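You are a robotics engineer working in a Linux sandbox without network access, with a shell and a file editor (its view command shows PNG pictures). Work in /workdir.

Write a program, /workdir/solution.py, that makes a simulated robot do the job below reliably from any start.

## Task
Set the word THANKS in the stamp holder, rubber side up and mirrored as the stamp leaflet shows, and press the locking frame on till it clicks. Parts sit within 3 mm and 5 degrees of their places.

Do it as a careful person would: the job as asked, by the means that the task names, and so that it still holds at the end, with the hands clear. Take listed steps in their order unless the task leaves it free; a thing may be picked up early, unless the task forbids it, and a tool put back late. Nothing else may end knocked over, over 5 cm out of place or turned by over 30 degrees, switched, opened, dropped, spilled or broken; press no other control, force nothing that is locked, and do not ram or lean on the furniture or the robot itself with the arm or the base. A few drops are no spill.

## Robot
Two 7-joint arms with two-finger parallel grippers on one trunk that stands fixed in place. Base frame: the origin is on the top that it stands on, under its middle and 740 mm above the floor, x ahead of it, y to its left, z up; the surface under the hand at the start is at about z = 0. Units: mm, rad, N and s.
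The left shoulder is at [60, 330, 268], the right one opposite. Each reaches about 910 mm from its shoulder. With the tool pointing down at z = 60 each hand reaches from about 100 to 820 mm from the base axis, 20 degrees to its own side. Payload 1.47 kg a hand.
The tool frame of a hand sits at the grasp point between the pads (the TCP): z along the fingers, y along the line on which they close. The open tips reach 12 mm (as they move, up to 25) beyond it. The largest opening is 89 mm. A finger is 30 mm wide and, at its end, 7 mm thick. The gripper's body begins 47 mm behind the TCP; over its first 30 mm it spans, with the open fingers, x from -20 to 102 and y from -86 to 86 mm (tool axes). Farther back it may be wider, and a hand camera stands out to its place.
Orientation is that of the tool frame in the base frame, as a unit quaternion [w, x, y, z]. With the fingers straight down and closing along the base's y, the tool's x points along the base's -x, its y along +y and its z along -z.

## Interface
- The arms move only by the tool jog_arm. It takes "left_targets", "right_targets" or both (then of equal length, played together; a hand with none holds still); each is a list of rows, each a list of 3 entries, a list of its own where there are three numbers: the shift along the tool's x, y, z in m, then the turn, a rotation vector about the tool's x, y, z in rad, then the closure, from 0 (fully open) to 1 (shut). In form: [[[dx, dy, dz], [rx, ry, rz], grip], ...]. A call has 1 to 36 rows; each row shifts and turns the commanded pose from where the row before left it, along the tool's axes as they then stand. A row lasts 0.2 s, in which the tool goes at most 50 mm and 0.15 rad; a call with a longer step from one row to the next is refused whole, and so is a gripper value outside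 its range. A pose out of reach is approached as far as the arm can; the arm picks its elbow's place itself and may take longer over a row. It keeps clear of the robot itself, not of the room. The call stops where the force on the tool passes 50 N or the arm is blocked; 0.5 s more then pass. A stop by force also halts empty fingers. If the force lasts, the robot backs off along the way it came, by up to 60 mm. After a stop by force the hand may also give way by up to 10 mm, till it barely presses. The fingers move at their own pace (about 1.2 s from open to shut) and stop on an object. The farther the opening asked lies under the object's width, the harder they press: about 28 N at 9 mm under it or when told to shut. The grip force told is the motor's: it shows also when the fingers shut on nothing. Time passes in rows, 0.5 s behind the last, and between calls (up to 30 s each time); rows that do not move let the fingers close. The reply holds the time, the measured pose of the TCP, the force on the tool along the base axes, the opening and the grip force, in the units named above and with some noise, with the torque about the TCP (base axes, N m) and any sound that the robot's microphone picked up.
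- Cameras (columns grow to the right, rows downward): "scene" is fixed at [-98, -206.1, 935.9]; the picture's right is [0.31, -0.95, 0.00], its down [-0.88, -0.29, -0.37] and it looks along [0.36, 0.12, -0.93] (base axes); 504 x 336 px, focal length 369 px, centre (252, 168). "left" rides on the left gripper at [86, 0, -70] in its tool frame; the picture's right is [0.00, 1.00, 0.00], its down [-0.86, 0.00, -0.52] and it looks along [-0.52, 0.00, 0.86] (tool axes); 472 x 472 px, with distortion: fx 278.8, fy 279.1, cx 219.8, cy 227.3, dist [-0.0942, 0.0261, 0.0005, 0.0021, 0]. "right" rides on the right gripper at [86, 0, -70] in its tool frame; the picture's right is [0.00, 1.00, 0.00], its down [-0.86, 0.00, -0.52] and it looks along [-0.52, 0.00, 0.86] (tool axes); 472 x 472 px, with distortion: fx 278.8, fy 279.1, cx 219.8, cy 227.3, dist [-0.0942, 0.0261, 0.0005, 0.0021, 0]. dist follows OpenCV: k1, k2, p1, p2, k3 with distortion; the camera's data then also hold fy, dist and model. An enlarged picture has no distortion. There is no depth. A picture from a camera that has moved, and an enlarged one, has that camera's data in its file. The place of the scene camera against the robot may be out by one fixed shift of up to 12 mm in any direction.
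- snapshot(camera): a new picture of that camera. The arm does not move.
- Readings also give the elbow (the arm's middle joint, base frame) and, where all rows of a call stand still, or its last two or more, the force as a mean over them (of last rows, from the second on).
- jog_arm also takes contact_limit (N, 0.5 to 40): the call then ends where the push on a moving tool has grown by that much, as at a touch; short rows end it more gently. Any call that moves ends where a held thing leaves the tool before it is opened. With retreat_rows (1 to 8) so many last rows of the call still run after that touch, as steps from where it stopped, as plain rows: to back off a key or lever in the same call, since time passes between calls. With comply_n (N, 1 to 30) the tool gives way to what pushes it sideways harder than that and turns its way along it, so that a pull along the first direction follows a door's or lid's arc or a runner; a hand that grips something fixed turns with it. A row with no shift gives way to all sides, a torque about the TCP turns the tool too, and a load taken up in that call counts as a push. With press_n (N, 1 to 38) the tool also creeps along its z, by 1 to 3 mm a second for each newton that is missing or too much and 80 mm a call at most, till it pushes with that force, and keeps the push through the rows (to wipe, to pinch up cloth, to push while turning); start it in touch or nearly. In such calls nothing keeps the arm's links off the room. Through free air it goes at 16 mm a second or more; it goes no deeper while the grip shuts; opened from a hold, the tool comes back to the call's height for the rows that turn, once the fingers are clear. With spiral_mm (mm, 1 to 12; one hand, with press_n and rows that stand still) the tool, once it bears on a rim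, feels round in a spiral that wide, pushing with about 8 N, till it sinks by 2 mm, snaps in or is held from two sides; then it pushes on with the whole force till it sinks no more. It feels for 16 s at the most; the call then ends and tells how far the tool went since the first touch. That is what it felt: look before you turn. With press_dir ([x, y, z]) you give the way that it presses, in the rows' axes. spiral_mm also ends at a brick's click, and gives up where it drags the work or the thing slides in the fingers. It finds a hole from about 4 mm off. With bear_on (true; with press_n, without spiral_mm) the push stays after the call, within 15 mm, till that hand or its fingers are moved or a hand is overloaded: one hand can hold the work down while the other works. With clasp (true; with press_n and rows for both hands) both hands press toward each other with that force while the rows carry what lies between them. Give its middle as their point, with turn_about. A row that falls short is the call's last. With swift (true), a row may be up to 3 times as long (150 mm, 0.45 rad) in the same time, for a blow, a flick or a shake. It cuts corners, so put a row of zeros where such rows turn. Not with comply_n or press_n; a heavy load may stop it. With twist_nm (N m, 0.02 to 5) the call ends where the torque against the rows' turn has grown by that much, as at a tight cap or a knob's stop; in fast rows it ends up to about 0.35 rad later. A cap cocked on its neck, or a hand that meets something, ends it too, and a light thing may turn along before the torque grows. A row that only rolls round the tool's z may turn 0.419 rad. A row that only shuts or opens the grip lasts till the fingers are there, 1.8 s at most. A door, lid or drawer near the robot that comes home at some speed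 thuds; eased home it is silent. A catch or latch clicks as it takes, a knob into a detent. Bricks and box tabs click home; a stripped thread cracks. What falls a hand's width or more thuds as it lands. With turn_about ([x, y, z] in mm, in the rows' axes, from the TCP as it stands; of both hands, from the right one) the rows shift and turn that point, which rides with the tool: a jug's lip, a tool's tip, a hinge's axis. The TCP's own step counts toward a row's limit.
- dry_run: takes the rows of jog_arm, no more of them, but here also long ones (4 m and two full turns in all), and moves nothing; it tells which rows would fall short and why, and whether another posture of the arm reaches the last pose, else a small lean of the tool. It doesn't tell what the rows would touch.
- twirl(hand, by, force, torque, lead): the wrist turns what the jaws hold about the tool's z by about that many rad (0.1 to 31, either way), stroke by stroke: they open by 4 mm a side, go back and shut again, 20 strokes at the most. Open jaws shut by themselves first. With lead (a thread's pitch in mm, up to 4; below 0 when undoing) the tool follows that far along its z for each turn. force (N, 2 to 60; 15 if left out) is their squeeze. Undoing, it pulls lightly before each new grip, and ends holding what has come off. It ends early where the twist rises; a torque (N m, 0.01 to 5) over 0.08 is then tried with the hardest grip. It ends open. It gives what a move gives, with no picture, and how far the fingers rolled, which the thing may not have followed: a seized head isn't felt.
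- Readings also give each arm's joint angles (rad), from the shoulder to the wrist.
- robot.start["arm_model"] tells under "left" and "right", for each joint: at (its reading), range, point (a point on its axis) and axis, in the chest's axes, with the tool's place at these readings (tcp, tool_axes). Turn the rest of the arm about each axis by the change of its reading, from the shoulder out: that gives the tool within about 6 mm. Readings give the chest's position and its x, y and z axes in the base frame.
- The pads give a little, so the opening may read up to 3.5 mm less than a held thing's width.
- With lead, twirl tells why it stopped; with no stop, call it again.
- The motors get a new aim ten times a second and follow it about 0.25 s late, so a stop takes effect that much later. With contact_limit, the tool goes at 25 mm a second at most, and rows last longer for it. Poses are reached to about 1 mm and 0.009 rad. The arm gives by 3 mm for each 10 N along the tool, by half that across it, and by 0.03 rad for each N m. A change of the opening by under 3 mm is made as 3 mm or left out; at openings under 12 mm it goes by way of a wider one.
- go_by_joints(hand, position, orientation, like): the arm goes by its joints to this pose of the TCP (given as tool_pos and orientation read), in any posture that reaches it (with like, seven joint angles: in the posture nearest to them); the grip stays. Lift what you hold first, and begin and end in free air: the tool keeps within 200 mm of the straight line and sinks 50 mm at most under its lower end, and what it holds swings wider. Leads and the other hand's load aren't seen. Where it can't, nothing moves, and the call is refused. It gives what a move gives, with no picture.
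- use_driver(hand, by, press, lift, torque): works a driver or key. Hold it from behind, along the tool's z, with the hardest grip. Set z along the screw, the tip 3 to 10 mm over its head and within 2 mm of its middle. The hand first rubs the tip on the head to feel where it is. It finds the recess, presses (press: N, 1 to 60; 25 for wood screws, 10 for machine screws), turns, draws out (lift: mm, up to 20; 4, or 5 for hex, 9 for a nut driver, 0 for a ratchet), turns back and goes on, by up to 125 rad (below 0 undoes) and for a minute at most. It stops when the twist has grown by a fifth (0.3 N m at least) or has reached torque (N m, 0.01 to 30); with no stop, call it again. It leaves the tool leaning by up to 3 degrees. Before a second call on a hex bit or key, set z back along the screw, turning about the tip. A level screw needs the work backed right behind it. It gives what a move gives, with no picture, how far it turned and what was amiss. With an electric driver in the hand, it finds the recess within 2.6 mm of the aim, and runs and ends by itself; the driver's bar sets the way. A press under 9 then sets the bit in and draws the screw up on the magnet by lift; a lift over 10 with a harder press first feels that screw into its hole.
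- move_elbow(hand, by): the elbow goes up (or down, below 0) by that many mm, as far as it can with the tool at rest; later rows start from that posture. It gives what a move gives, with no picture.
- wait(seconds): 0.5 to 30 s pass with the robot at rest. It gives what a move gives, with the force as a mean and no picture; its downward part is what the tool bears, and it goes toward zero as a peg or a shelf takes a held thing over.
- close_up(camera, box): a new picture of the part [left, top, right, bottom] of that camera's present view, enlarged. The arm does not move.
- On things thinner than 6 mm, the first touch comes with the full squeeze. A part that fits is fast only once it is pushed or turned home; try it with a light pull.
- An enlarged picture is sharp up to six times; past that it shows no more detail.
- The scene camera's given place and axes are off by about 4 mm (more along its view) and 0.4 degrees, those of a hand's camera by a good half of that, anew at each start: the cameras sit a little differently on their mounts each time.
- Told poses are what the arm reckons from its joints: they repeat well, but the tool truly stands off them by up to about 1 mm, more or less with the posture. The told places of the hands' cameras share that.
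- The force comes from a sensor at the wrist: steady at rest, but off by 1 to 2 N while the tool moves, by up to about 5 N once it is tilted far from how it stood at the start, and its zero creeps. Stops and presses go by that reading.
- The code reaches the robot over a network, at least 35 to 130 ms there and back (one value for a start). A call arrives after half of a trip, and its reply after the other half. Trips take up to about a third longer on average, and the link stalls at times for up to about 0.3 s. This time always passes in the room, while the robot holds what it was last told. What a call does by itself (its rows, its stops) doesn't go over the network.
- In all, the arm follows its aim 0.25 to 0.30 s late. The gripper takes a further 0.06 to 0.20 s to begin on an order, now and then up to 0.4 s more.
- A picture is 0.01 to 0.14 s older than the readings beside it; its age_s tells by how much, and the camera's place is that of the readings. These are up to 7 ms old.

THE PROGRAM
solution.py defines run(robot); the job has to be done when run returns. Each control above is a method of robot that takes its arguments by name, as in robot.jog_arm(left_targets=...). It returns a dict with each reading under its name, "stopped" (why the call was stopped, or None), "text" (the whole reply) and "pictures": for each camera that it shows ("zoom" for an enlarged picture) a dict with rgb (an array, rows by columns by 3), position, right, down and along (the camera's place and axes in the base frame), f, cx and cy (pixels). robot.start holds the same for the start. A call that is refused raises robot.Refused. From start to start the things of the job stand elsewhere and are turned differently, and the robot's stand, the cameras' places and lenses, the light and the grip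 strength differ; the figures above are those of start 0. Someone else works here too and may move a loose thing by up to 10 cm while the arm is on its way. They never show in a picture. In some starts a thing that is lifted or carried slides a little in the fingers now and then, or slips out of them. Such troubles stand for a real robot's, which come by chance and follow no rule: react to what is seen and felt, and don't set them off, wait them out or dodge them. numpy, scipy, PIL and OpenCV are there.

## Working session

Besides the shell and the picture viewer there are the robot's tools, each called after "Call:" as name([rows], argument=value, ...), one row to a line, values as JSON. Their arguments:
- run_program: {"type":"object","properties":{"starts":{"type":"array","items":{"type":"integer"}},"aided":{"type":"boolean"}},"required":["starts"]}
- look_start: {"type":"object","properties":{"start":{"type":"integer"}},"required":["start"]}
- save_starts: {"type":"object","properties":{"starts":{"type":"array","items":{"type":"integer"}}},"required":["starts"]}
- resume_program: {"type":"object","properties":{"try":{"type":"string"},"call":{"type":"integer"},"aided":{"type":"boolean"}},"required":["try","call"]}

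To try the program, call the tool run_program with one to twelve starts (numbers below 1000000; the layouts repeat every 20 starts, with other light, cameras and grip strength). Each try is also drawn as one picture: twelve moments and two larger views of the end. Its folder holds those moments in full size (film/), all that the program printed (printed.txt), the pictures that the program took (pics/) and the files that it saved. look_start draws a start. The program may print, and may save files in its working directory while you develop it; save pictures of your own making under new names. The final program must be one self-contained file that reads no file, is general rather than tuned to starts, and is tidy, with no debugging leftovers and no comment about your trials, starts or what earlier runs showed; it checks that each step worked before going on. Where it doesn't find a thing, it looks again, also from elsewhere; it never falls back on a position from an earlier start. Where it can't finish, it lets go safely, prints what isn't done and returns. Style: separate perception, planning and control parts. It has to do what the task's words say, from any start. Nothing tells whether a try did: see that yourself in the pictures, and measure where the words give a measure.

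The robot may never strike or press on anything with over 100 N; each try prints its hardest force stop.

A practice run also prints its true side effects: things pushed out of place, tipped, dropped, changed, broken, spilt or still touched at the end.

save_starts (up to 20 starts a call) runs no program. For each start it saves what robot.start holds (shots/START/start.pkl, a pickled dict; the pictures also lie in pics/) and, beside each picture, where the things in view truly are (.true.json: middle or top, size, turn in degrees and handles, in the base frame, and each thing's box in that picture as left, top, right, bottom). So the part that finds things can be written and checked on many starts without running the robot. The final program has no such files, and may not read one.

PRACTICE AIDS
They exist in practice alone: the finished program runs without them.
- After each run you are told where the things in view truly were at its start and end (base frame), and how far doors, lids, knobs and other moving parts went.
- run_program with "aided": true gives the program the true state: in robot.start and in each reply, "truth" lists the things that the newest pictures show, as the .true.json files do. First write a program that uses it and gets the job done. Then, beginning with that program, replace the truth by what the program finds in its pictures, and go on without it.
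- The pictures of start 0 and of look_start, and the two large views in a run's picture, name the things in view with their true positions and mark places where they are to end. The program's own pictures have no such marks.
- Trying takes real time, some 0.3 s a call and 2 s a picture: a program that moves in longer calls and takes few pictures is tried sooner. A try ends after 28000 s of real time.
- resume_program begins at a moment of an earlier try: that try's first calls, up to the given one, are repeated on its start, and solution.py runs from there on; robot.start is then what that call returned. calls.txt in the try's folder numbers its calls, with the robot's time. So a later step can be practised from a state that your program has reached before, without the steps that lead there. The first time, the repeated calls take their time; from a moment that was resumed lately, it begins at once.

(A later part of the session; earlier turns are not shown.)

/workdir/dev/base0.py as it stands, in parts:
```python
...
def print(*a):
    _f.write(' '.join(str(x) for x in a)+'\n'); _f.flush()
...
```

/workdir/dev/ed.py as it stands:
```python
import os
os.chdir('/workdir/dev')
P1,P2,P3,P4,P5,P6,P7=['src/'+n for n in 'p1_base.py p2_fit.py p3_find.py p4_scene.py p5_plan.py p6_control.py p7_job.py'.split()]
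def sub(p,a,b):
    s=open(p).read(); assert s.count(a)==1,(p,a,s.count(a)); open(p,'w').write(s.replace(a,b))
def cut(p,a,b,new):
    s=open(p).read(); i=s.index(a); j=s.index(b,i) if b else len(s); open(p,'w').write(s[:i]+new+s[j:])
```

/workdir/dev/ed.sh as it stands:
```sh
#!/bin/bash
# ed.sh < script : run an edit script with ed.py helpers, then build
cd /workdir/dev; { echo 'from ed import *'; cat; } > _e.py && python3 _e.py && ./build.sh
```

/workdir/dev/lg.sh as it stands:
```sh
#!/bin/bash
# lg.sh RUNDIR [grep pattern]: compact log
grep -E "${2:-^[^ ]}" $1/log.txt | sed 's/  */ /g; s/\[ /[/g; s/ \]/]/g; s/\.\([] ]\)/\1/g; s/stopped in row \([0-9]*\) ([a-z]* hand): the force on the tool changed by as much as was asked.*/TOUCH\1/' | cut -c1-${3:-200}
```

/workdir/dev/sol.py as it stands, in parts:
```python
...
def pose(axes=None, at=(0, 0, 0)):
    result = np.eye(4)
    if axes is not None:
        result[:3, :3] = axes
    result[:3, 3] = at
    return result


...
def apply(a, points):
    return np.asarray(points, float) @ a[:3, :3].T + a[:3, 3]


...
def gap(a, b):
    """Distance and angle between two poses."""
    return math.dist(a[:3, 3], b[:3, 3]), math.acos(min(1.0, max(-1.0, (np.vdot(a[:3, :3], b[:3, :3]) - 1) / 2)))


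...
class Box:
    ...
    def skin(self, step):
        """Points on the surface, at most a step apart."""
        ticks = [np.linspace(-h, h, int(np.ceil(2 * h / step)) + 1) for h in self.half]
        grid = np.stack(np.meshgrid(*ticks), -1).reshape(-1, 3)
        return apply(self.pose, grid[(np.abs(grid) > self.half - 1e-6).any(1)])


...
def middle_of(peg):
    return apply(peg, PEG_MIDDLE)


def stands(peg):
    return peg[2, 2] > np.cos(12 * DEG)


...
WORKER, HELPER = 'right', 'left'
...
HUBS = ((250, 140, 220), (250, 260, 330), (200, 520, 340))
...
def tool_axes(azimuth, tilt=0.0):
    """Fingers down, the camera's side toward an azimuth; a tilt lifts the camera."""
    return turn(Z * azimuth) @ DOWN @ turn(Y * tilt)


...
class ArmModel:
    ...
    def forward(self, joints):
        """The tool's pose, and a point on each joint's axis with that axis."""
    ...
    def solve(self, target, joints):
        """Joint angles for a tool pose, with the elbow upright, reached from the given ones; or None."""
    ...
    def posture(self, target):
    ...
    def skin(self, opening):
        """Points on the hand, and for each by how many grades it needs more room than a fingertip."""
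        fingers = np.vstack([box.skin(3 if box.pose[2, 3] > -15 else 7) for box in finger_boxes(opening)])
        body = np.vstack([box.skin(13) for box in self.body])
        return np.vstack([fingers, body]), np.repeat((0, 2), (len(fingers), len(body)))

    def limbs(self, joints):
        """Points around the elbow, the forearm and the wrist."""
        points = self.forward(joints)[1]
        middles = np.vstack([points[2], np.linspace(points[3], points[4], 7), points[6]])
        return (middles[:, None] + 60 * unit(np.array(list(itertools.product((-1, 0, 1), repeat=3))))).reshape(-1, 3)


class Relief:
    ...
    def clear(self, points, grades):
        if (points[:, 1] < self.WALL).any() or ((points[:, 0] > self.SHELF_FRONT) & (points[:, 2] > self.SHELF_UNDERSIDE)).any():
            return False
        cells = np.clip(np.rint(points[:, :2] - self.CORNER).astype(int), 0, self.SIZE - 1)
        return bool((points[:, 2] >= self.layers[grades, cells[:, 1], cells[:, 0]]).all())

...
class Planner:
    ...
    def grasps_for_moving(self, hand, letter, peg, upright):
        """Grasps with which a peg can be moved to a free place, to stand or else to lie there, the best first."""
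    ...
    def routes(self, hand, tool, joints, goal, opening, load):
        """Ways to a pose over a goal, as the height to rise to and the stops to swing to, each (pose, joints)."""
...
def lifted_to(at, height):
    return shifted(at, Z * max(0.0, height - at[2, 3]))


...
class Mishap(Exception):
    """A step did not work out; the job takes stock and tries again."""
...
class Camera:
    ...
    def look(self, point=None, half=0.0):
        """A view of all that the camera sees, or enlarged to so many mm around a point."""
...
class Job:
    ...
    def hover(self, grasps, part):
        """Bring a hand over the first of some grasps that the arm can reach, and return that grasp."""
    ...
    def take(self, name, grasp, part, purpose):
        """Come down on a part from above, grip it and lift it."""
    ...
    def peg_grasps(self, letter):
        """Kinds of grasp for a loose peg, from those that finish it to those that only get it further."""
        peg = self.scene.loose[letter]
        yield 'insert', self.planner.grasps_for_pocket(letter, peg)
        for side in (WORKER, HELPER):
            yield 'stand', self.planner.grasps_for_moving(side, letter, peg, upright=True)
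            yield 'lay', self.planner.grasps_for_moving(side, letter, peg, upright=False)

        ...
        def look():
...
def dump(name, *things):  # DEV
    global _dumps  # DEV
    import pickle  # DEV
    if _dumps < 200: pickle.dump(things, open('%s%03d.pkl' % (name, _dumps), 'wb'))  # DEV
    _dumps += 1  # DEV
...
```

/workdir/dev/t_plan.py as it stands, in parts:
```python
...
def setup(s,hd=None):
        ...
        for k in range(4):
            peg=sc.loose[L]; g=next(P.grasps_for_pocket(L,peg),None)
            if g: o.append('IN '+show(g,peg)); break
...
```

```bash
cd /workdir/dev && ./ed.sh <<'E'
cut(P7,"    def peg_grasps(self, letter):","            view = self.hands[grasp.hand].camera.look(middle_of(peg), 40)",'''    def fetch(self, letter):
        """Pick a letter's peg up; where it is hemmed in, pick a neighbour up instead, to move it aside."""
        loose = self.scene.loose
        if letter not in loose:
            raise Mishap(f'the {letter} was not found')
        if self.take_peg(letter, due=True):
            return
        dump('nograsp', vars(self.scene), letter, dict(self.planner.ruled_out))  # DEV
        self.planner.ruled_out.clear()
        for distance, other in sorted((gap(at, loose[letter])[0], other) for other, at in loose.items()):
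            if distance < 170 and other not in {letter, *self.moved_aside} and self.take_peg(other, due=False):
                self.moved_aside.add(other)
                return
        raise Mishap(f'no grasp was found for the {letter}')

    def take_peg(self, letter, due):
        """Pick a peg up after a close look; False if there is no grasp for it."""
        scene = self.scene
        for _ in range(4):
            peg = scene.loose[letter]
            purpose, grasp = next(((purpose, grasp) for purpose, grasps in self.planner.peg_grasps(letter, due)
                                   if (grasp := self.hover(grasps, peg))), (None, None))
            if grasp is None:
                return False
''')
sub(P7,"                return self.take(letter, grasp, seen, purpose)","                self.take(letter, grasp, seen, purpose)\n                return True")
sub(P7,"            self.take_peg(letter)\n","            self.fetch(letter)\n")
sub(P7,"        self.word_checked = self.locked = False","        self.moved_aside = set()\n        self.word_checked = self.locked = False")
sub(P5,"    def grasps_for_pocket(self",'''    def peg_grasps(self, letter, due):
        """Purposes and grasps for a loose peg, from those that finish it to those that only get it further."""
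        peg = self.scene.loose[letter]
        if due and stands(peg):
            yield 'insert', self.grasps_for_pocket(letter, peg)
        for hand in (WORKER, HELPER):
            yield 'stand', self.grasps_for_moving(hand, letter, peg, upright=True)
            yield 'lay', self.grasps_for_moving(hand, letter, peg, upright=False)

    def grasps_for_pocket(self''')
sub(P5,'''        if not stands(peg):
            return
''','')
sub(P5,'''        costs[(np.ptp''','''        for other, at in self.scene.loose.items():
            if other != letter and not stands(at):
                costs += 0.2 * np.maximum(0, 150 - np.linalg.norm(grid - middle_of(at), axis=1))
        costs[(np.ptp''')
E
sed -i 's/g=next(P.grasps_for_pocket(L,peg),None)/g=stands(peg) and next(P.grasps_for_pocket(L,peg),None)/' t_real.py t_plan.py
```

```text
(no output)
```

Call:
run_program(starts=[0,7,9,11,14,3], aided=true)

```text
start 0: the program ran to its end; ended at 416 s after 411 calls; force stops 0; side effects: none; picture: runs/025_start0/film.png
truly, at the start (base frame, mm): pink letter peg middle [160.0, -160.0, 28.0], turned -108.0 degrees; yellow letter peg middle [291.0, -236.0, 18.0], turned 148.0 degrees; green letter peg middle [196.0, -110.0, 28.0], turned 7.0 degrees; blue letter peg middle [115.0, 30.0, 28.0], turned -9.0 degrees; orange letter peg middle [152.0, 72.0, 28.0], turned -5.0 degrees; purple letter peg middle [145.0, 128.0, 28.0], turned -120.0 degrees; locking frame middle [295.0, 0.0, 18.0], turned -88.0 degrees; stamp leaflet middle [479.0, 55.0, 133.0], turned -88.0 degrees; stamp holder middle [209.0, 0.0, 21.0], turned -90.0 degrees; stamp project board middle [227.0, 0.0, 14.0], turned -90.0 degrees; red twine spool middle [577.0, -530.0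, 40.0], turned 90.0 degrees
truly, at the end (base frame, mm): pink letter peg middle [209.0, -56.0, 38.0], turned -90.0 degrees; yellow letter peg middle [209.0, -33.0, 38.0], turned 90.0 degrees; green letter peg middle [209.0, -10.0, 38.0], turned -90.0 degrees; blue letter peg middle [210.0, 13.0, 38.0], turned 90.0 degrees; orange letter peg middle [209.0, 36.0, 38.0], turned -90.0 degrees; purple letter peg middle [209.0, 59.0, 38.0], turned -90.0 degrees; locking frame middle [209.0, 1.0, 30.0], turned -90.0 degrees; red twine spool middle [577.0, -530.0, 40.0], turned 90.0 degrees
The word is set and the frame has clicked on.

start 7: the program ran to its end; ended at 656 s after 620 calls; force stops 0; side effects: none; picture: runs/025_start7/film.png
truly, at the start (base frame, mm): pink letter peg middle [270.0, 173.0, 28.0], turned -62.0 degrees; yellow letter peg middle [333.0, -173.0, 28.0], turned 109.0 degrees; green letter peg middle [70.0, 63.0, 11.0], turned -105.0 degrees; blue letter peg middle [129.0, 152.0, 28.0], turned 24.0 degrees; orange letter peg middle [65.0, -51.0, 11.0], turned 132.0 degrees; purple letter peg middle [142.0, -110.0, 28.0], turned -14.0 degrees; locking frame middle [305.0, -29.0, 18.0], turned -108.0 degrees; stamp leaflet middle [489.0, -46.0, 133.0], turned -87.0 degrees; stamp holder middle [209.0, 0.0, 21.0], turned -90.0 degrees; stamp project board middle [227.0, 0.0, 14.0], turned -90.0 degrees; purple scrapbook album middle [517.0, 575.0, 48.0], turned -95.0 degrees; grey scrapbook album middle [517.0, 575.0, 16.0], turned -87.0 degrees
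truly, at the end (base frame, mm): pink letter peg middle [210.0, -56.0, 38.0], turned -90.0 degrees; yellow letter peg middle [210.0, -33.0, 38.0], turned 90.0 degrees; green letter peg middle [210.0, -10.0, 38.0], turned -90.0 degrees; blue letter peg middle [210.0, 13.0, 38.0], turned 90.0 degrees; orange letter peg middle [210.0, 36.0, 38.0], turned -90.0 degrees; purple letter peg middle [210.0, 60.0, 38.0], turned 90.0 degrees; locking frame middle [210.0, 2.0, 30.0], turned -90.0 degrees; red twine spool middle [577.0, -530.0, 40.0], turned 90.0 degrees
the T is no longer where it was
The word is set and the frame has clicked on.

start 9: the program ran to its end; ended at 524 s after 510 calls; force stops 0; side effects: none; picture: runs/025_start9/film.png
truly, at the start (base frame, mm): pink letter peg middle [139.0, -46.0, 28.0], turned 12.0 degrees; yellow letter peg middle [297.0, -122.0, 28.0], turned -125.0 degrees; green letter peg middle [142.0, 157.0, 28.0], turned -11.0 degrees; blue letter peg middle [58.0, -98.0, 10.0], turned 30.0 degrees; orange letter peg middle [205.0, 143.0, 28.0], turned 149.0 degrees; purple letter peg middle [126.0, 10.0, 28.0], turned -152.0 degrees; locking frame middle [295.0, 0.0, 18.0], turned -88.0 degrees; stamp leaflet middle [482.0, -91.0, 133.0], turned -92.0 degrees; stamp holder middle [209.0, 0.0, 21.0], turned -90.0 degrees; stamp project board middle [227.0, 0.0, 14.0], turned -90.0 degrees
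truly, at the end (base frame, mm): pink letter peg middle [209.0, -56.0, 38.0], turned -90.0 degrees; yellow letter peg middle [209.0, -33.0, 38.0], turned -90.0 degrees; green letter peg middle [209.0, -10.0, 38.0], turned -90.0 degrees; blue letter peg middle [209.0, 13.0, 38.0], turned -90.0 degrees; orange letter peg middle [209.0, 36.0, 38.0], turned -90.0 degrees; purple letter peg middle [209.0, 59.0, 38.0], turned -91.0 degrees; locking frame middle [209.0, 2.0, 30.0], turned -90.0 degrees; red twine spool middle [577.0, -530.0, 40.0], turned 90.0 degrees; stamp leaflet middle [482.0, -91.0, 133.0], turned -92.0 degrees
The word is set and the frame has clicked on.

start 11: the program ran to its end; ended at 710 s after 1256 calls; force stops 0; side effects: none; picture: runs/025_start11/film.png
truly, at the start (base frame, mm): pink letter peg middle [206.0, 192.0, 28.0], turned 14.0 degrees; yellow letter peg middle [288.0, -112.0, 28.0], turned -58.0 degrees; green letter peg middle [73.0, 144.0, 11.0], turned -37.0 degrees; blue letter peg middle [263.0, 174.0, 28.0], turned 105.0 degrees; orange letter peg middle [60.0, 102.0, 11.0], turned 117.0 degrees; locking frame middle [295.0, 50.0, 18.0], turned -88.0 degrees; stamp leaflet middle [475.0, 34.0, 133.0], turned -87.0 degrees; stamp holder middle [209.0, 50.0, 21.0], turned -90.0 degrees; stamp project board middle [227.0, 50.0, 14.0], turned -90.0 degrees; purple scrapbook album middle [517.0, 625.0, 48.0], turned -95.0 degrees; grey scrapbook album middle [517.0, 625.0, 16.0], turned -87.0 degrees
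truly, at the end (base frame, mm): pink letter peg middle [209.0, -8.0, 38.0], turned -90.0 degrees; yellow letter peg middle [209.0, 15.0, 38.0], turned -90.0 degrees; green letter peg middle [409.0, -352.0, 18.0], turned 70.0 degrees; blue letter peg middle [263.0, 174.0, 28.0], turned 105.0 degrees; locking frame middle [295.0, 50.0, 18.0], turned -88.0 degrees; red twine spool middle [577.0, -480.0, 40.0], turned 90.0 degrees; stamp leaflet middle [475.0, 34.0, 133.0], turned -87.0 degrees; stamp project board middle [227.0, 50.0, 14.0], turned -90.0 degrees; stamp holder middle [209.0, 50.0, 21.0], turned -90.0 degrees
the fingers met something on their way down
the board, the leaflet or the holder was not found
the board, the leaflet or the holder was not found
the board, the leaflet or the holder was not found
the board, the leaflet or the holder was not found
the board, the leaflet or the holder was not found
the board, the leaflet or the holder was not found
the board, the leaflet or the holder was not found
Not done: these letters are not set: A, N, K, S.
Not done: the frame has not clicked on.

start 14: the program ran to its end; ended at 562 s after 542 calls; force stops 0; side effects: none; picture: runs/025_start14/film.png
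truly, at the start (base frame, mm): pink letter peg middle [88.0, 233.0, 10.0], turned -166.0 degrees; yellow letter peg middle [308.0, -75.0, 28.0], turned -50.0 degrees; green letter peg middle [153.0, -124.0, 28.0], turned 33.0 degrees; blue letter peg middle [196.0, 202.0, 28.0], turned -100.0 degrees; orange letter peg middle [153.0, -27.0, 28.0], turned -117.0 degrees; purple letter peg middle [78.0, -50.0, 11.0], turned -67.0 degrees; locking frame middle [295.0, 50.0, 18.0], turned -88.0 degrees; stamp leaflet middle [474.0, 60.0, 133.0], turned -88.0 degrees; stamp holder middle [209.0, 50.0, 21.0], turned -90.0 degrees; stamp project board middle [227.0, 50.0, 14.0], turned -90.0 degrees
truly, at the end (base frame, mm): pink letter peg middle [210.0, -7.0, 38.0], turned -90.0 degrees; yellow letter peg middle [210.0, 16.0, 38.0], turned -90.0 degrees; green letter peg middle [210.0, 40.0, 38.0], turned -90.0 degrees; blue letter peg middle [210.0, 63.0, 38.0], turned -90.0 degrees; orange letter peg middle [210.0, 86.0, 38.0], turned -90.0 degrees; purple letter peg middle [209.0, 109.0, 38.0], turned -90.0 degrees; locking frame middle [210.0, 51.0, 30.0], turned -90.0 degrees; red twine spool middle [577.0, -480.0, 40.0], turned 90.0 degrees
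The word is set and the frame has clicked on.

start 3: the program ran to its end; ended at 476 s after 478 calls; force stops 0; side effects: none; picture: runs/025_start3/film.png
truly, at the start (base frame, mm): pink letter peg middle [177.0, 207.0, 10.0], turned -80.0 degrees; yellow letter peg middle [414.0, -144.0, 28.0], turned 13.0 degrees; green letter peg middle [304.0, -137.0, 28.0], turned -114.0 degrees; blue letter peg middle [349.0, 121.0, 28.0], turned 144.0 degrees; orange letter peg middle [252.0, -87.0, 28.0], turned -74.0 degrees; purple letter peg middle [223.0, -40.0, 28.0], turned 132.0 degrees; locking frame middle [395.0, 0.0, 18.0], turned -88.0 degrees; stamp leaflet middle [567.0, 1.0, 133.0], turned -90.0 degrees; stamp holder middle [309.0, 0.0, 21.0], turned -90.0 degrees; stamp project board middle [327.0, 0.0, 14.0], turned -90.0 degrees
truly, at the end (base frame, mm): pink letter peg middle [310.0, -57.0, 38.0], turned -90.0 degrees; yellow letter peg middle [309.0, -33.0, 38.0], turned -90.0 degrees; green letter peg middle [310.0, -10.0, 38.0], turned -90.0 degrees; blue letter peg middle [310.0, 13.0, 38.0], turned -90.0 degrees; orange letter peg middle [310.0, 36.0, 38.0], turned -90.0 degrees; purple letter peg middle [310.0, 59.0, 38.0], turned 90.0 degrees; locking frame middle [309.0, 1.0, 30.0], turned -90.0 degrees; red twine spool middle [677.0, -530.0, 40.0], turned 90.0 degrees
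The word is set and the frame has clicked on.
```

```bash
cd /workdir; dev/lg.sh runs/025_start11 '^[^ ]' 170 | grep -v -E '^(calib|lined|room|seated)' | awk 'NR>20' | head -48; grep -c 'out of reach' runs/025_start*/log.txt
```

```text
held [0.04 0.03 -0.03] [-0.01 0.06 -0.04] 0.96 155
holder False [208.43 50.95 9.98] [0.16 0.21 -90.11] 0.97 406
held [-0 0 0.02] [-0 0.02 0.04] 0.93 155
holder False [208.17 51.13 9.75] [0.16 0.23 -90.13] 1.00 366
PLUNGE [0 0] [0.19 -0.01 -0.13]
holder False [208.4 51.03 9.79] [0.15 0.21 -90.13] 1.00 476
hover K lay right tip [0 3.65 31.73] tool z [-0.4 -0.21 -0.89] [74.31 110.49 13.49] [1.37 0] 0.75
held [-0.34 -0.83 0.71] [-0.04 0.11 0.18] 0.88 119
no route right [204.14 -95.44 90.41] [1.35 0.28 0.06 2.12 0.41 1.07 0.68]
set down lay [303.97 -55.44 23.49]
held [0.34 0.01 -0.27] [-0.01 0.08 -0.05] 0.89 122
mount [0.8 -1.51 -4.16] [0.12 -0.2 -0.05] [209.41 49.28 9]
hover A lay left tip [-10.78 1.72 17.8] tool z [-0.26 0.36 -0.9] [84.9 156.7 13.49] [3.73 0.01] 0.61
held [-1 0.31 2.33] [0.01 0.28 -0.07] 0.93 141
set down lay [246.73 -219.19 13.49]
held [0.18 0.02 -0] [-0.26 -0.04 -0.09] 0.94 155
no route left [-110 660 330] [1.07 0.52 0.03 1.82 0.64 0.78 1.72]
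no route right [269.67 -232.43 89.56] [-0.44 -0.63 0.02 2.53 0.01 1.24 -2.52]
no route left [-110 660 330] [1.07 0.52 0.03 1.82 0.64 0.78 1.72]
no route right [268.81 -231.93 91.92] [-0.44 -0.63 0.02 2.53 0.01 1.24 -2.52]
no route left [-110 660 330] [1.07 0.52 0.03 1.82 0.64 0.78 1.72]
no route right [268.31 -231.64 89.33] [-0.44 -0.63 0.02 2.53 0.01 1.24 -2.52]
no route left [-110 660 330] [1.07 0.52 0.03 1.82 0.64 0.78 1.72]
no route right [267.2 -231 91.72] [-0.44 -0.63 0.02 2.53 0.01 1.24 -2.52]
no route left [-110 660 330] [1.07 0.52 0.03 1.82 0.64 0.78 1.72]
no route right [275.9 -236.02 89.02] [-0.44 -0.63 0.02 2.53 0.01 1.24 -2.52]
no route left [-110 660 330] [1.07 0.52 0.03 1.82 0.64 0.78 1.72]
no route right [271.42 -233.44 88.69] [-0.44 -0.63 0.02 2.53 0.01 1.24 -2.52]
no route left [-110 660 330] [1.07 0.52 0.03 1.82 0.64 0.78 1.72]
no route right [274.11 -234.99 90.33] [-0.44 -0.63 0.02 2.53 0.01 1.24 -2.52]
no route left [-110 660 330] [1.07 0.52 0.03 1.82 0.64 0.78 1.72]
no route right [271.99 -233.77 89.37] [-0.44 -0.63 0.02 2.53 0.01 1.24 -2.52]
no route left [-110 660 330] [1.07 0.52 0.03 1.82 0.64 0.78 1.72]
no route right [274.52 -235.23 90.05] [-0.44 -0.63 0.02 2.53 0.01 1.24 -2.52]
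no route left [-110 660 330] [1.07 0.52 0.03 1.82 0.64 0.78 1.72]
no route right [268.8 -231.92 94.25] [-0.44 -0.63 0.02 2.53 0.01 1.24 -2.52]
no route left [-110 660 330] [1.07 0.52 0.03 1.82 0.64 0.78 1.72]
no route right [276.86 -236.58 91.04] [-0.44 -0.63 0.02 2.53 0.01 1.24 -2.52]
no route left [-110 660 330] [1.07 0.52 0.03 1.82 0.64 0.78 1.72]
no route right [268.69 -231.86 92.98] [-0.44 -0.63 0.02 2.53 0.01 1.24 -2.52]
no route left [-110 660 330] [1.07 0.52 0.03 1.82 0.64 0.78 1.72]
no route right [270.75 -233.05 94.63] [-0.44 -0.63 0.02 2.53 0.01 1.24 -2.52]
no route left [-110 660 330] [1.07 0.52 0.03 1.82 0.64 0.78 1.72]
no route right [277.45 -236.92 88.87] [-0.44 -0.63 0.02 2.53 0.01 1.24 -2.52]
no route left [-110 660 330] [1.07 0.52 0.03 1.82 0.64 0.78 1.72]
no route right [272.87 -234.27 94.29] [-0.44 -0.63 0.02 2.53 0.01 1.24 -2.52]
no route left [-110 660 330] [1.07 0.52 0.03 1.82 0.64 0.78 1.72]
no route right [279.11 -237.88 87.23] [-0.44 -0.63 0.02 2.53 0.01 1.24 -2.52]
runs/025_start0/log.txt:0
runs/025_start11/log.txt:212
runs/025_start14/log.txt:5
runs/025_start3/log.txt:1
runs/025_start7/log.txt:12
runs/025_start9/log.txt:1
```

```bash
cd /workdir && grep -n -E 'set down lay \[246|MISHAP|hover' runs/025_start11/log.txt | cut -c1-120 | head; n=$(grep -n 'set down lay \[ *246' runs/025_start11/log.txt | cut -d: -f1); tail -n +$n runs/025_start11/log.txt | grep -v -E 'no route|out of reach|snap' | sed 's/  */ /g' | cut -c1-230 | head -40; grep 'out of reach' runs/025_start11/log.txt | head -12 | sed 's/  */ /g'
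```

```text
41:hover T insert right tip [ 1.5  0.  16.8] tool z [-0.  0. -1.] [205.3  192.98  10.  ] [0.83 0.01] 0.88
77:hover H insert right tip [ 4.5  0.  24.8] tool z [ 0.  0. -1.] [ 287.22 -110.61   10.  ] [0.17 0.  ] 0.89
137:hover K lay right tip [ 0.    3.65 31.73] tool z [-0.4  -0.21 -0.89] [ 74.31 110.49  13.49] [1.37 0.  ] 0.75
211:hover A lay left tip [-10.78   1.72  17.8 ] tool z [-0.26  0.36 -0.9 ] [ 84.9  156.7   13.49] [3.73 0.01] 0.61
931:hover A stand left tip [-0.    2.13 13.71] tool z [-0.34  0.19 -0.92] [ 248.63 -219.06   13.49] [1.9 0. ] 0.70
1002:hover A stand right tip [-0.    1.76 14.94] tool z [-0.08  0.02 -1.  ] [ 408.7  -355.65   -0.  ] [15.86  0.05] 0.80
1042:hover A stand right tip [-0.    2.   15.11] tool z [-0.17  0.04 -0.98] [ 408.61 -356.55   -0.  ] [0.91 0.  ] 0.85
1046:MISHAP the fingers met something on their way down
1057:MISHAP the board, the leaflet or the holder was not found
1066:MISHAP the board, the leaflet or the holder was not found
set down lay [ 246.73 -219.19 13.49]
held [ 0.18 0.02 -0. ] [-0.26 -0.04 -0.09] 0.94 155
 jog l 1 {} [ 267.2 -227.9 77.1] q [1.07 0.54 0.02 1.81 0.65 0.76 1.69] F [-0.2, -0.1, -0.2] op 35.50 None 
 jog l 7 {'contact_limit': 5} [ 267.3 -227.9 42.7] q [1.06 0.61 0.04 1.81 0.68 0.7 1.65] F [-0.2, 0.2, -0.4] op 35.50 None 
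 jog l 10 {'contact_limit': 4} [ 267.7 -227.9 35.4] q [1.06 0.62 0.05 1.81 0.69 0.69 1.64] F [-0.4, 0.3, 0.5] op 35.50 stopped in row 6 (left hand): the force on the tool changed by as much as was asked; the commanded pose now lie
 jog l 1 {} [ 267.7 -227.9 35.2] q [1.06 0.62 0.05 1.81 0.69 0.69 1.64] F [-0.2, 0.1, -0.1] op 45.60 None 
 jog l 3 {} [ 267.2 -227.5 90.1] q [1.07 0.52 0.02 1.82 0.64 0.78 1.72] F [0.1, 0.3, -0.4] op 45.60 None 
 jog r 1 {} [ 329.6 -449.5 249.8] q [-0.44 -0.63 0.02 2.53 0.01 1.24 -2.52] F [-0.2, 0.3, -0.3] op 34.10 None 
 declined go_by_joints was refused: it found no way there; nothing moved
 declined go_by_joints was refused: it found no way there; nothing moved
 declined go_by_joints was refused: it found no way there; nothing moved
 declined go_by_joints was refused: it found no way there; nothing moved
 declined go_by_joints was refused: it found no way there; nothing moved
 declined go_by_joints was refused: it found no way there; nothing moved
 declined go_by_joints was refused: it found no way there; nothing moved
 declined go_by_joints was refused: it found no way there; nothing moved
 declined go_by_joints was refused: it found no way there; nothing moved
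 declined go_by_joints was refused: it found no way there; nothing moved
 declined go_by_joints was refused: it found no way there; nothing moved
 declined go_by_joints was refused: it found no way there; nothing moved
 declined go_by_joints was refused: it found no way there; nothing moved
 declined go_by_joints was refused: it found no way there; nothing moved
 declined go_by_joints was refused: it found no way there; nothing moved
 declined go_by_joints was refused: it found no way there; nothing moved
 declined go_by_joints was refused: it found no way there; nothing moved
 declined go_by_joints was refused: it found no way there; nothing moved
 declined go_by_joints was refused: it found no way there; nothing moved
 declined go_by_joints was refused: it found no way there; nothing moved
 declined go_by_joints was refused: it found no way there; nothing moved
 declined go_by_joints was refused: it found no way there; nothing moved
 declined go_by_joints was refused: it found no way there; nothing moved
 declined go_by_joints was refused: it found no way there; nothing moved
 declined go_by_joints was refused: it found no way there; nothing moved
 declined go_by_joints was refused: it found no way there; nothing moved
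 declined go_by_joints was refused: it found no way there; nothing moved
 declined go_by_joints was refused: it found no way there; nothing moved
 declined go_by_joints was refused: it found no way there; nothing moved
 declined go_by_joints was refused: it found no way there; nothing moved
 declined go_by_joints was refused: it found no way there; nothing moved
 declined go_by_joints was refused: it found no way there; nothing moved
 out of reach right [ 80.22 155.75 34.49] [-0.36 -0.48 -0.8 ]
 out of reach right [ 79.6 154.93 37.15] [-0.32 -0.42 -0.85]
 out of reach right [ 76.78 151.22 35.35] [-0.32 -0.42 -0.85]
 out of reach right [ 80.88 156.62 40.54] [-0.32 -0.42 -0.85]
 out of reach right [ 83.32 159.83 35.66] [-0.32 -0.42 -0.85]
 out of reach right [ 83.96 160.67 37.36] [-0.32 -0.42 -0.85]
 out of reach right [ 82.41 158.63 39.28] [-0.36 -0.48 -0.8 ]
 out of reach right [ 81.52 157.47 42.24] [-0.32 -0.42 -0.85]
 out of reach right [ 85.3 162.45 35.67] [-0.36 -0.48 -0.8 ]
 out of reach right [ 77.16 151.72 42.03] [-0.32 -0.42 -0.85]
 out of reach right [ 87.93 165.9 36.54] [-0.27 -0.36 -0.89]
 out of reach right [ 87.68 165.57 35.87] [-0.32 -0.42 -0.85]
```

View /workdir/runs/025_start11/film.png

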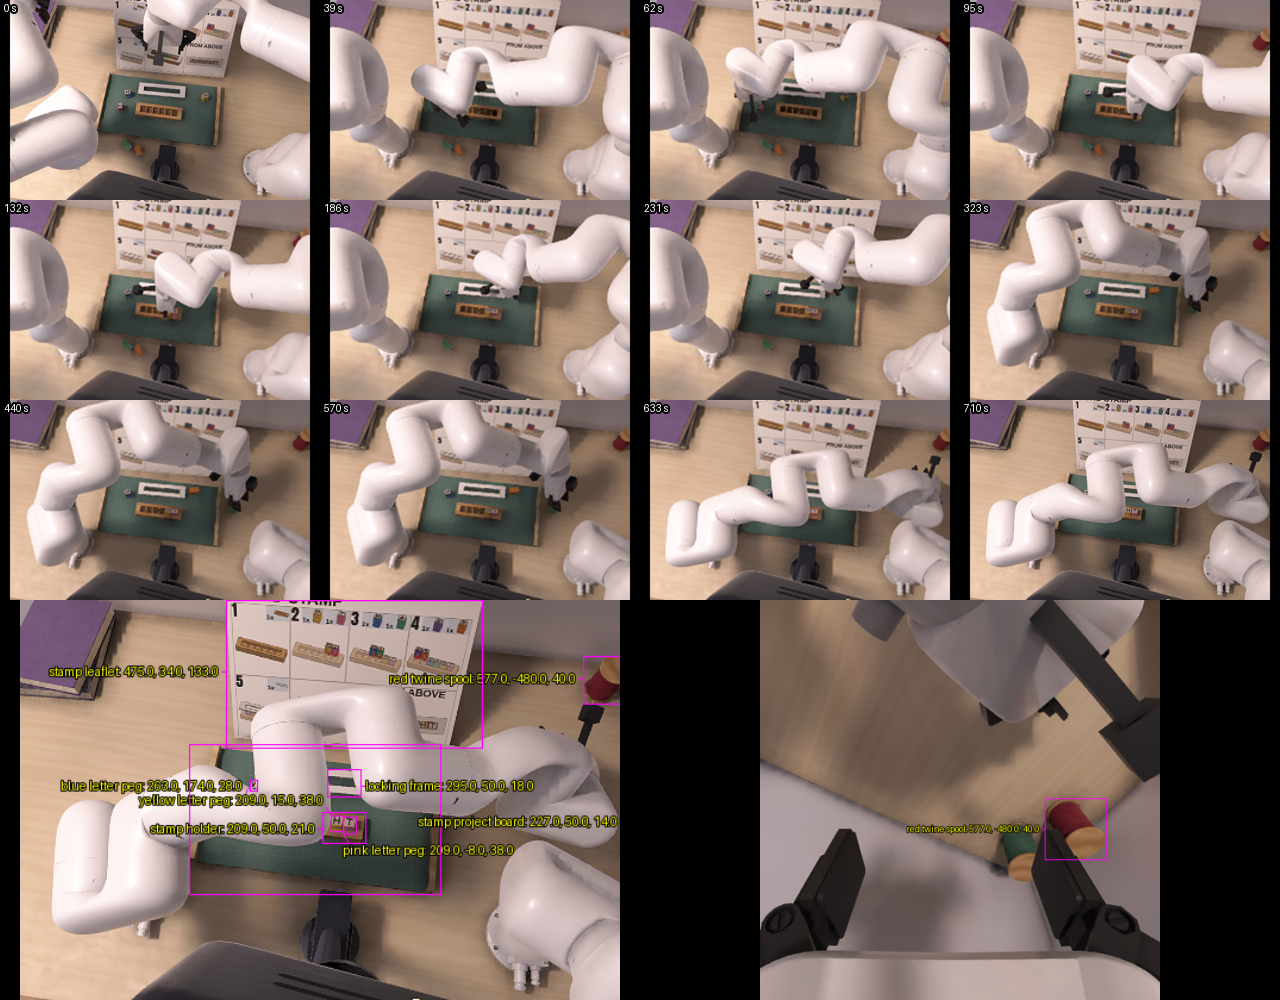

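```bash
cd /workdir/dev && n=$(grep -n 'set down lay \[ *246' ../runs/025_start11/log.txt | cut -d: -f1); tail -n +$n ../runs/025_start11/log.txt | sed -n '8,18p' | cut -c1-100; cat > t14.py <<'E'
from t_plan import *
sc,P,st=setup(11)
for f in sorted(glob.glob('/workdir/runs/025_start11/route*.pkl'))[:2]:
    v,side,tool,joints,goal,op,load=pickle.load(open(f,'rb')); vars(sc).update(v)
    m=P.models[side]; np.set_printoptions(precision=2)
    print(f,side,tool[:3,3],joints,goal[:3,3],m.posture(goal),m.range.T)
    print([(h,len(s)) for h,s in P.routes(side,tool,joints,goal,op,load)])
    relief=P.relief(); pts=m.skin(round(op))[0]; outward=np.sign(m.shoulder[1])
    hubs=[m.posture(pose(tool_axes(-outward),(x,outward*y,z))) for x,y,z in HUBS]
    for hub,h in itertools.product([None,*hubs],(125,280,360)):
        start=m.solve(lifted_to(tool,h),joints); end=m.posture(lifted_to(goal,h))
        ps=[start,end] if hub is None else [start,np.r_[hub[:6],(start[6]+end[6])/2],end]
        bad=[]
        for a,b in zip(ps,ps[1:]):
            for j in np.linspace(a,b,30):
                t=m.forward(j)[0]
                if not relief.clear(apply(t,pts),-1): bad.append(('hand',t[:3,3].round()))
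                elif not relief.clear(m.limbs(j),0): bad.append(('limb',t[:3,3].round()))
        print(h,len(ps),len(bad),bad[:1],bad[-1:])
E
timeout 100 python3 t14.py | cut -c1-250
```

```text
  jog l 3 {} [ 267.2 -227.5   90.1] q [1.07 0.52 0.02 1.82 0.64 0.78 1.72] F [0.1, 0.3, -0.4] op 45.
no route left [-110.  660.  330.] [1.07 0.52 0.03 1.82 0.64 0.78 1.72]
  jog r 1 {} [ 329.6 -449.5  249.8] q [-0.44 -0.63  0.02  2.53  0.01  1.24 -2.52] F [-0.2, 0.3, -0.3
  declined go_by_joints was refused: it found no way there; nothing moved
  declined go_by_joints was refused: it found no way there; nothing moved
  declined go_by_joints was refused: it found no way there; nothing moved
  declined go_by_joints was refused: it found no way there; nothing moved
no route right [ 269.67 -232.43   89.56] [-0.44 -0.63  0.02  2.53  0.01  1.24 -2.52]
  out of reach right [ 269.67 -232.43   34.56] [-0.53  0.31 -0.79]
no route left [-110.  660.  330.] [1.07 0.52 0.03 1.82 0.64 0.78 1.72]
  declined go_by_joints was refused: it found no way there; nothing moved
/workdir/runs/025_start11/route017.pkl right [ 56.2 100.5  89.7] [1.35 0.28 0.06 2.12 0.41 1.07 0.68] [204.14 -95.44  90.41] [ 1.29 -0.44  0.    2.94 -0.74  0.73 -1.1 ] [[-3.05 -2.02 -3.05 -0.05 -3.05 -1.66 -3.05]
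 [ 3.05  2.06  3.05  3.16  3.05  3.11  3.05]]
[]
125 2 4 [('hand', array([175., -47., 131.]))] [('hand', array([204., -95., 125.]))]
280 2 5 [('hand', array([156., -39., 283.]))] [('hand', array([204., -95., 280.]))]
360 2 5 [('hand', array([153., -36., 361.]))] [('hand', array([204., -95., 360.]))]
125 3 1 [('hand', array([204., -95., 125.]))] [('hand', array([204., -95., 125.]))]
280 3 4 [('limb', array([ 209., -101.,  271.]))] [('hand', array([204., -95., 280.]))]
360 3 1 [('hand', array([204., -95., 360.]))] [('hand', array([204., -95., 360.]))]
125 3 1 [('hand', array([204., -95., 125.]))] [('hand', array([204., -95., 125.]))]
280 3 6 [('limb', array([ 227., -129.,  287.]))] [('hand', array([204., -95., 280.]))]
360 3 4 [('limb', array([ 218., -116.,  355.]))] [('hand', array([204., -95., 360.]))]
125 3 12 [('hand', array([ 388., -222.,  267.]))] [('hand', array([204., -95., 125.]))]
280 3 19 [('hand', array([269., -10., 311.]))] [('hand', array([204., -95., 280.]))]
360 3 18 [('hand', array([267., -11., 371.]))] [('hand', array([204., -95., 360.]))]
/workdir/runs/025_start11/route022.pkl left [ 267.2 -227.5   90.2] [1.07 0.52 0.03 1.82 0.64 0.78 1.72] [-110.  660.  330.] [-2.05 -0.37  0.    2.11 -0.    1.39 -2.05] [[-3.05 -2.02 -3.05 -0.05 -3.05 -1.66 -3.05]
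 [ 3.05  2.06  3.05  3.16  3.05  3.11  3.05]]
[]
125 2 12 [('hand', array([ 375., -162.,  145.]))] [('hand', array([439., 617., 265.]))]
280 2 17 [('hand', array([ 323., -195.,  283.]))] [('hand', array([424., 617., 320.]))]
360 2 18 [('hand', array([ 267., -227.,  360.]))] [('hand', array([423., 619., 370.]))]
125 3 1 [('hand', array([355., 418., 266.]))] [('hand', array([355., 418., 266.]))]
280 3 1 [('hand', array([355., 418., 266.]))] [('hand', array([355., 418., 266.]))]
360 3 10 [('hand', array([ 267., -227.,  360.]))] [('hand', array([356., 418., 277.]))]
125 3 4 [('hand', array([328., -33., 277.]))] [('hand', array([327.,  22., 300.]))]
280 3 12 [('hand', array([ 291., -176.,  305.]))] [('hand', array([321.,  26., 357.]))]
360 3 14 [('hand', array([ 267., -227.,  360.]))] [('hand', array([322.,  13., 398.]))]
125 3 19 [('hand', array([ 387., -124.,  182.]))] [('hand', array([371., 442., 328.]))]
280 3 21 [('hand', array([ 300., -201.,  288.]))] [('hand', array([376., 424., 356.]))]
360 3 22 [('hand', array([ 267., -227.,  360.]))] [('hand', array([373., 425., 377.]))]
```

```bash
cd /workdir && sed -n '931,960p' runs/025_start11/log.txt | grep -v -E 'no route|out of reach|snap|declined' | sed 's/  */ /g' | cut -c1-210 | head -30; sed -n '1040,1046p' runs/025_start11/log.txt | sed 's/  */ /g' | cut -c1-300
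```

```text
hover A stand left tip [-0. 2.13 13.71] tool z [-0.34 0.19 -0.92] [ 248.63 -219.06 13.49] [1.9 0. ] 0.70
 jog l 1 {} [ 269.2 -230.9 78.8] q [1.1 0.9 0.04 1.12 0.2 1.46 0.56] F [-0.2, -0.4, -0.1] op 33.60 None 
 jog l 9 {'contact_limit': 5} [ 269.3 -230.7 36.1] q [1.1 0.96 0.04 1.14 0.2 1.38 0.55] F [-0.3, 0.1, -0.1] op 33.60 None 
 jog l 1 {} [ 269.4 -230.8 36.3] q [1.1 0.96 0.04 1.14 0.2 1.38 0.55] F [-0.2, -0.1, -0.1] op 19.90 None 
 jog l 3 {} [ 268.8 -229.4 90.5] q [1.09 0.88 0.05 1.12 0.19 1.48 0.57] F [-0.3, -0.1, -0.8] op 19.90 None 
held [-0.65 -0.12 1.32] [ 0.22 0.55 -0.21] 0.92 228
 jog l 2 {} [ 269.1 -230.2 160.6] q [1.09 0.84 0.06 0.99 0.19 1.64 0.6 ] F [0.1, -0.6, -0.5] op 19.90 None 
 swing l [ 393.9 -367.8 160.2] q [ 1.33 0.95 -0.02 1.09 -1.13 0.97 1.77] [ 0.01 -0. -0.02 0. 0.02 -0.01 -0. ] None 
 jog l 3 {} [ 395.2 -367.8 76.9] q [ 1.34 1.1 -0.06 1.05 -1.17 0.91 1.88] F [0.2, -0.3, -0.8] op 19.90 None 
set down stand [ 412.59 -371.02 3.72]
held [ 0.09 0.03 -0.05] [0.03 0.05 0.08] 0.98 229
 jog l 1 {} [ 394.9 -368.1 73.3] q [ 1.34 1.1 -0.06 1.05 -1.17 0.9 1.89] F [-0.2, -0.4, -0.1] op 19.90 None 
 jog l 7 {'contact_limit': 5} [ 394.4 -366.9 38.7] q [ 1.35 1.18 -0.08 1.02 -1.19 0.89 1.93] F [0.2, -0.2, -0.2] op 19.90 None 
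 jog l 9 {'contact_limit': 4} [ 394.7 -367.4 32.6] q [ 1.35 1.19 -0.08 1. -1.18 0.88 1.93] F [-0.1, -0.2, 0.8] op 19.90 stopped in row 6 (left hand): the force on the tool changed by as much as was asked; the c
 jog l 1 {} [ 394.7 -367.3 32.4] q [ 1.35 1.19 -0.08 1. -1.18 0.88 1.93] F [0.1, -0.1, 0.1] op 30.50 None 
 jog l 3 {} [ 393.7 -367.1 87.4] q [ 1.35 1.07 -0.07 1.07 -1.16 0.91 1.87] F [0.0, -0.3, -0.4] op 30.50 None 
 jog r 2 {} [ 413. -356.2 101.9] q [-0.12 -0.06 0.03 2.48 0.03 0.89 0.13] F [-3.0, 2.2, 16.3] op 34.10 None 
 peg A [(np.float64(1.64), 0.85, 0), (np.float64(1.64), 0.85, 0), (np.float64(1.28), 0.49, 0)]
hover A stand right tip [-0. 2. 15.11] tool z [-0.17 0.04 -0.98] [ 408.61 -356.55 -0. ] [0.91 0. ] 0.85
 snap 28
 jog r 1 {} [ 411.2 -356. 81.1] q [-0.12 -0.01 0.03 2.49 0.02 0.83 0.12] F [-2.1, 4.7, 16.4] op 34.10 None 
 jog r 9 {'contact_limit': 5} [ 412.5 -356.5 79.7] q [-0.12 0. 0.03 2.49 0.02 0.83 0.13] F [-0.8, 0.3, 3.5] op 34.10 stopped in row 3 (right hand): the force on the tool changed by as much as was asked (hand on the other arm); the commanded pose now lies on the row's line, as far along as the tool g
MISHAP the fingers met something on their way down
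```

```bash
cd /workdir && for s in 7 9 14 3; do echo == $s; dev/lg.sh runs/025_start$s '^(hover|set down|MISHAP|PLUNGE|PUSH|no route|PRESS|frame h)' 140 | grep -v -E 'hover . insert.*\[0\.[0-9]* 0' ; done
```

```text
== 7
MISHAP the T is no longer where it was
hover T insert right tip [1.5 0 16.8] tool z [0 0 -1] [208.1 151.27 10] [1.01 0] 0.92
PLUNGE [0 0] [-0.19 0.37 10.53]
PLUNGE [0 0] [0.17 0.03 0.29]
hover H insert right tip [4.5 0 24.8] tool z [0 0 -1] [333.8 -172.38 10] [1.39 0] 0.83
PLUNGE [0 0] [0.13 0.28 0.02]
hover A lay right tip [-0 1.85 15] tool z [-0.36 0.1 -0.93] [87.4 58.64 13.49] [1.46 0] 0.86
set down lay [274.67 133.5 23.49]
hover A stand right tip [-0 2.13 13.71] tool z [-0.25 0.3 -0.92] [274.16 133.57 23.49] [0.51 0] 0.81
no route right [277.48 322.93 76.28] [0.94 0.23 0.04 2.19 0.6 0.69 1.39]
set down stand [147.41 83.01 13.73]
hover A insert right tip [-4.5 -0 24.8] tool z [0 -0 -1] [152.06 82.71 10] [4.66 0] 0.97
PLUNGE [0 0] [-0.3 0.04 11.22]
PLUNGE [0 0] [-0.31 0.45 -0.34]
PLUNGE [0 0] [0.14 0.07 -0.09]
no route right [83.06 -33.71 87.98] [1.17 -0.14 -0 2.52 0.01 0.77 -0.41]
no route right [79.52 -36.86 92.36] [1.17 -0.14 -0 2.52 0.01 0.77 -0.41]
no route right [87.09 -30.12 91.96] [1.17 -0.14 -0 2.52 0.01 0.77 -0.41]
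no route right [85.21 -31.79 87.59] [1.17 -0.14 -0 2.52 0.01 0.77 -0.41]
no route right [86.28 -30.84 89.5] [1.17 -0.14 -0 2.52 0.01 0.77 -0.41]
no route right [84.11 -32.77 90.87] [1.17 -0.14 -0 2.52 0.01 0.77 -0.41]
no route right [80.29 -36.17 94.07] [1.17 -0.14 -0 2.52 0.01 0.77 -0.41]
no route right [85.73 -31.33 88.4] [1.17 -0.14 -0 2.52 0.01 0.77 -0.41]
no route right [81.42 -35.17 90.77] [1.17 -0.14 -0 2.52 0.01 0.77 -0.41]
no route right [83.1 -33.67 94.69] [1.17 -0.14 -0 2.52 0.01 0.77 -0.41]
no route right [88.36 -28.99 88.38] [1.17 -0.14 -0 2.52 0.01 0.77 -0.41]
hover K lay right tip [-0 -2.17 -4.48] tool z [-0.34 -0.3 -0.89] [79.07 -38.36 13.49] [1.09 0.01] 0.91
set down lay [292.03 103.44 23.49]
hover K stand right tip [-0 2.13 13.71] tool z [0.13 -0.37 -0.92] [292.18 101.63 23.49] [1.82 0] 0.91
set down stand [275.91 282.84 3.72]
hover K insert right tip [-4.5 -0 24.8] tool z [0 0 -1] [277.52 279.74 -0] [3.49 0.01] 0.92
PLUNGE [0 0] [-0.34 0.05 10.56]
PLUNGE [0 0] [0.35 0.06 0.19]
hover S stand right tip [-0 2.44 15.49] tool z [-0.08 -0.33 -0.94] [142.67 -109.81 10] [1.2 0] 0.94
set down stand [286 120 10]
PLUNGE [0 0] [0 0.27 0.11]
PLUNGE [0 0] [0 0.55 0.97]
frame height 1.21
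PRESS 24 [0.54 0.44 -0.3] 1
frame height 0.22
== 9
PLUNGE [0 0] [-0.86 0.17 10.73]
PLUNGE [0 0] [0.04 -0.4 -0.24]
PLUNGE [0 0] [-0.25 0.54 -0]
PLUNGE [0 0] [-0.39 -0.26 10.35]
PLUNGE [0 0] [-0.48 0.28 -0.3]
hover N lay right tip [-11.45 0 39.16] tool z [-0.73 0.24 -0.64] [73.06 -103.82 10] [0.41 0] 0.94
set down lay [282.9 128.58 20]
hover N stand right tip [0.18 0 31.34] tool z [0.04 -0.08 -1] [284.21 126.75 20] [2.26 0] 0.93
set down stand [400.84 310.11 3.1]
hover N insert right tip [-4.5 -0 24.8] tool z [0 0 -1] [397.68 308.38 -0] [3.6 0.01] 0.94
PLUNGE [0 0] [-0.26 0.7 0.22]
PLUNGE [0 0] [-0.36 0.28 -0.01]
PLUNGE [0 0] [-0.3 -0.15 1.56]
PLUNGE [0 0] [-0.39 -0.24 1.11]
frame height 0.86
PRESS 24 [1.1 1.05 0.25] 1
frame height -0.45
== 14
hover T lay right tip [-5.59 0 22.9] tool z [-0.55 0.33 -0.77] [102.44 223.18 10] [0.29 0] 0.97
set down lay [234.9 -111.42 20]
hover T stand right tip [1.36 0 31.27] tool z [0.09 -0.15 -0.98] [235.41 -111.56 20] [0.53 0] 0.94
set down stand [274.94 330.58 3.1]
hover T insert right tip [1.5 0 16.8] tool z [0 -0 -1] [275.47 327.2 0] [3.43 0] 0.97
PLUNGE [0 0] [-0.02 0.21 -0.27]
PLUNGE [0 0] [-0.42 -0.44 -0.02]
hover A stand right tip [4.57 0 17.2] tool z [-0.29 -0.18 -0.94] [152.75 -124.77 10] [0.48 0.01] 0.84
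set down stand [310 -96 10]
PLUNGE [0 0] [-0.77 0.3 0.19]
PLUNGE [0 0] [0.05 -0.35 0.04]
PLUNGE [0 0] [-0.48 0.36 0.22]
hover S lay right tip [-0 3.12 21.2] tool z [-0.35 -0.14 -0.93] [93.51 -43.63 13.49] [0.35 0] 0.80
no route right [307.82 -90.77 91.68] [1.25 -0.48 -0 2.34 0.28 1.54 -2.33]
no route right [246.16 -91.83 91.68] [1.25 -0.48 -0 2.34 0.28 1.54 -2.33]
set down lay [315.36 195.06 23.49]
hover S stand right tip [-0 4.08 11.43] tool z [0.54 0.1 -0.84] [315.9 195.09 23.49] [0.54 0] 0.89
set down stand [241.58 187.82 13.74]
hover S insert right tip [-4.5 -0 24.8] tool z [-0 -0 -1] [244.25 183.64 10] [4.97 0] 0.87
PLUNGE [0 0] [-0.02 -0.61 0.29]
PLUNGE [0 0] [0.01 0.66 2.01]
frame height 2.08
PRESS 24 [1.3 1.35 -0.66] 1
frame height 0.89
== 3
hover T lay right tip [-0.18 -0 31.34] tool z [-0.07 0.06 -1] [190.94 195.42 10] [1.44 0] 0.79
set down lay [254.73 113.91 20]
hover T stand right tip [0.18 0 31.34] tool z [0.08 -0.03 -1] [254.59 114.15 20] [0.27 0] 0.94
no route right [235.61 43.1 98.54] [1.19 0.07 0.07 2.02 -0.1 1.07 -1.48]
no route right [315.6 162.33 98.54] [1.19 0.07 0.07 2.02 -0.1 1.07 -1.48]
set down stand [135.5 168 3.09]
hover T insert right tip [1.5 0 16.8] tool z [-0 -0 -1] [139.7 167.61 -0] [4.22 0] 0.86
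PLUNGE [0 0] [-0.01 0.12 -0.05]
PLUNGE [0 0] [-0.2 -0.16 -0.34]
PLUNGE [0 0] [-0.03 0.02 -0.18]
hover N insert right tip [-4.5 -0 24.8] tool z [-0 -0 -1] [349.3 121.08 10] [1.57 0.01] 0.82
PLUNGE [0 0] [-0.25 0.03 -0.06]
PLUNGE [0 0] [-0.43 -0.01 0.07]
PLUNGE [0 0] [0.12 0.15 -0.29]
PLUNGE [0 0] [-0.22 0.04 1.1]
frame height 1.68
PRESS 24 [1.25 2.41 -0.39] 1
frame height 0.65
```

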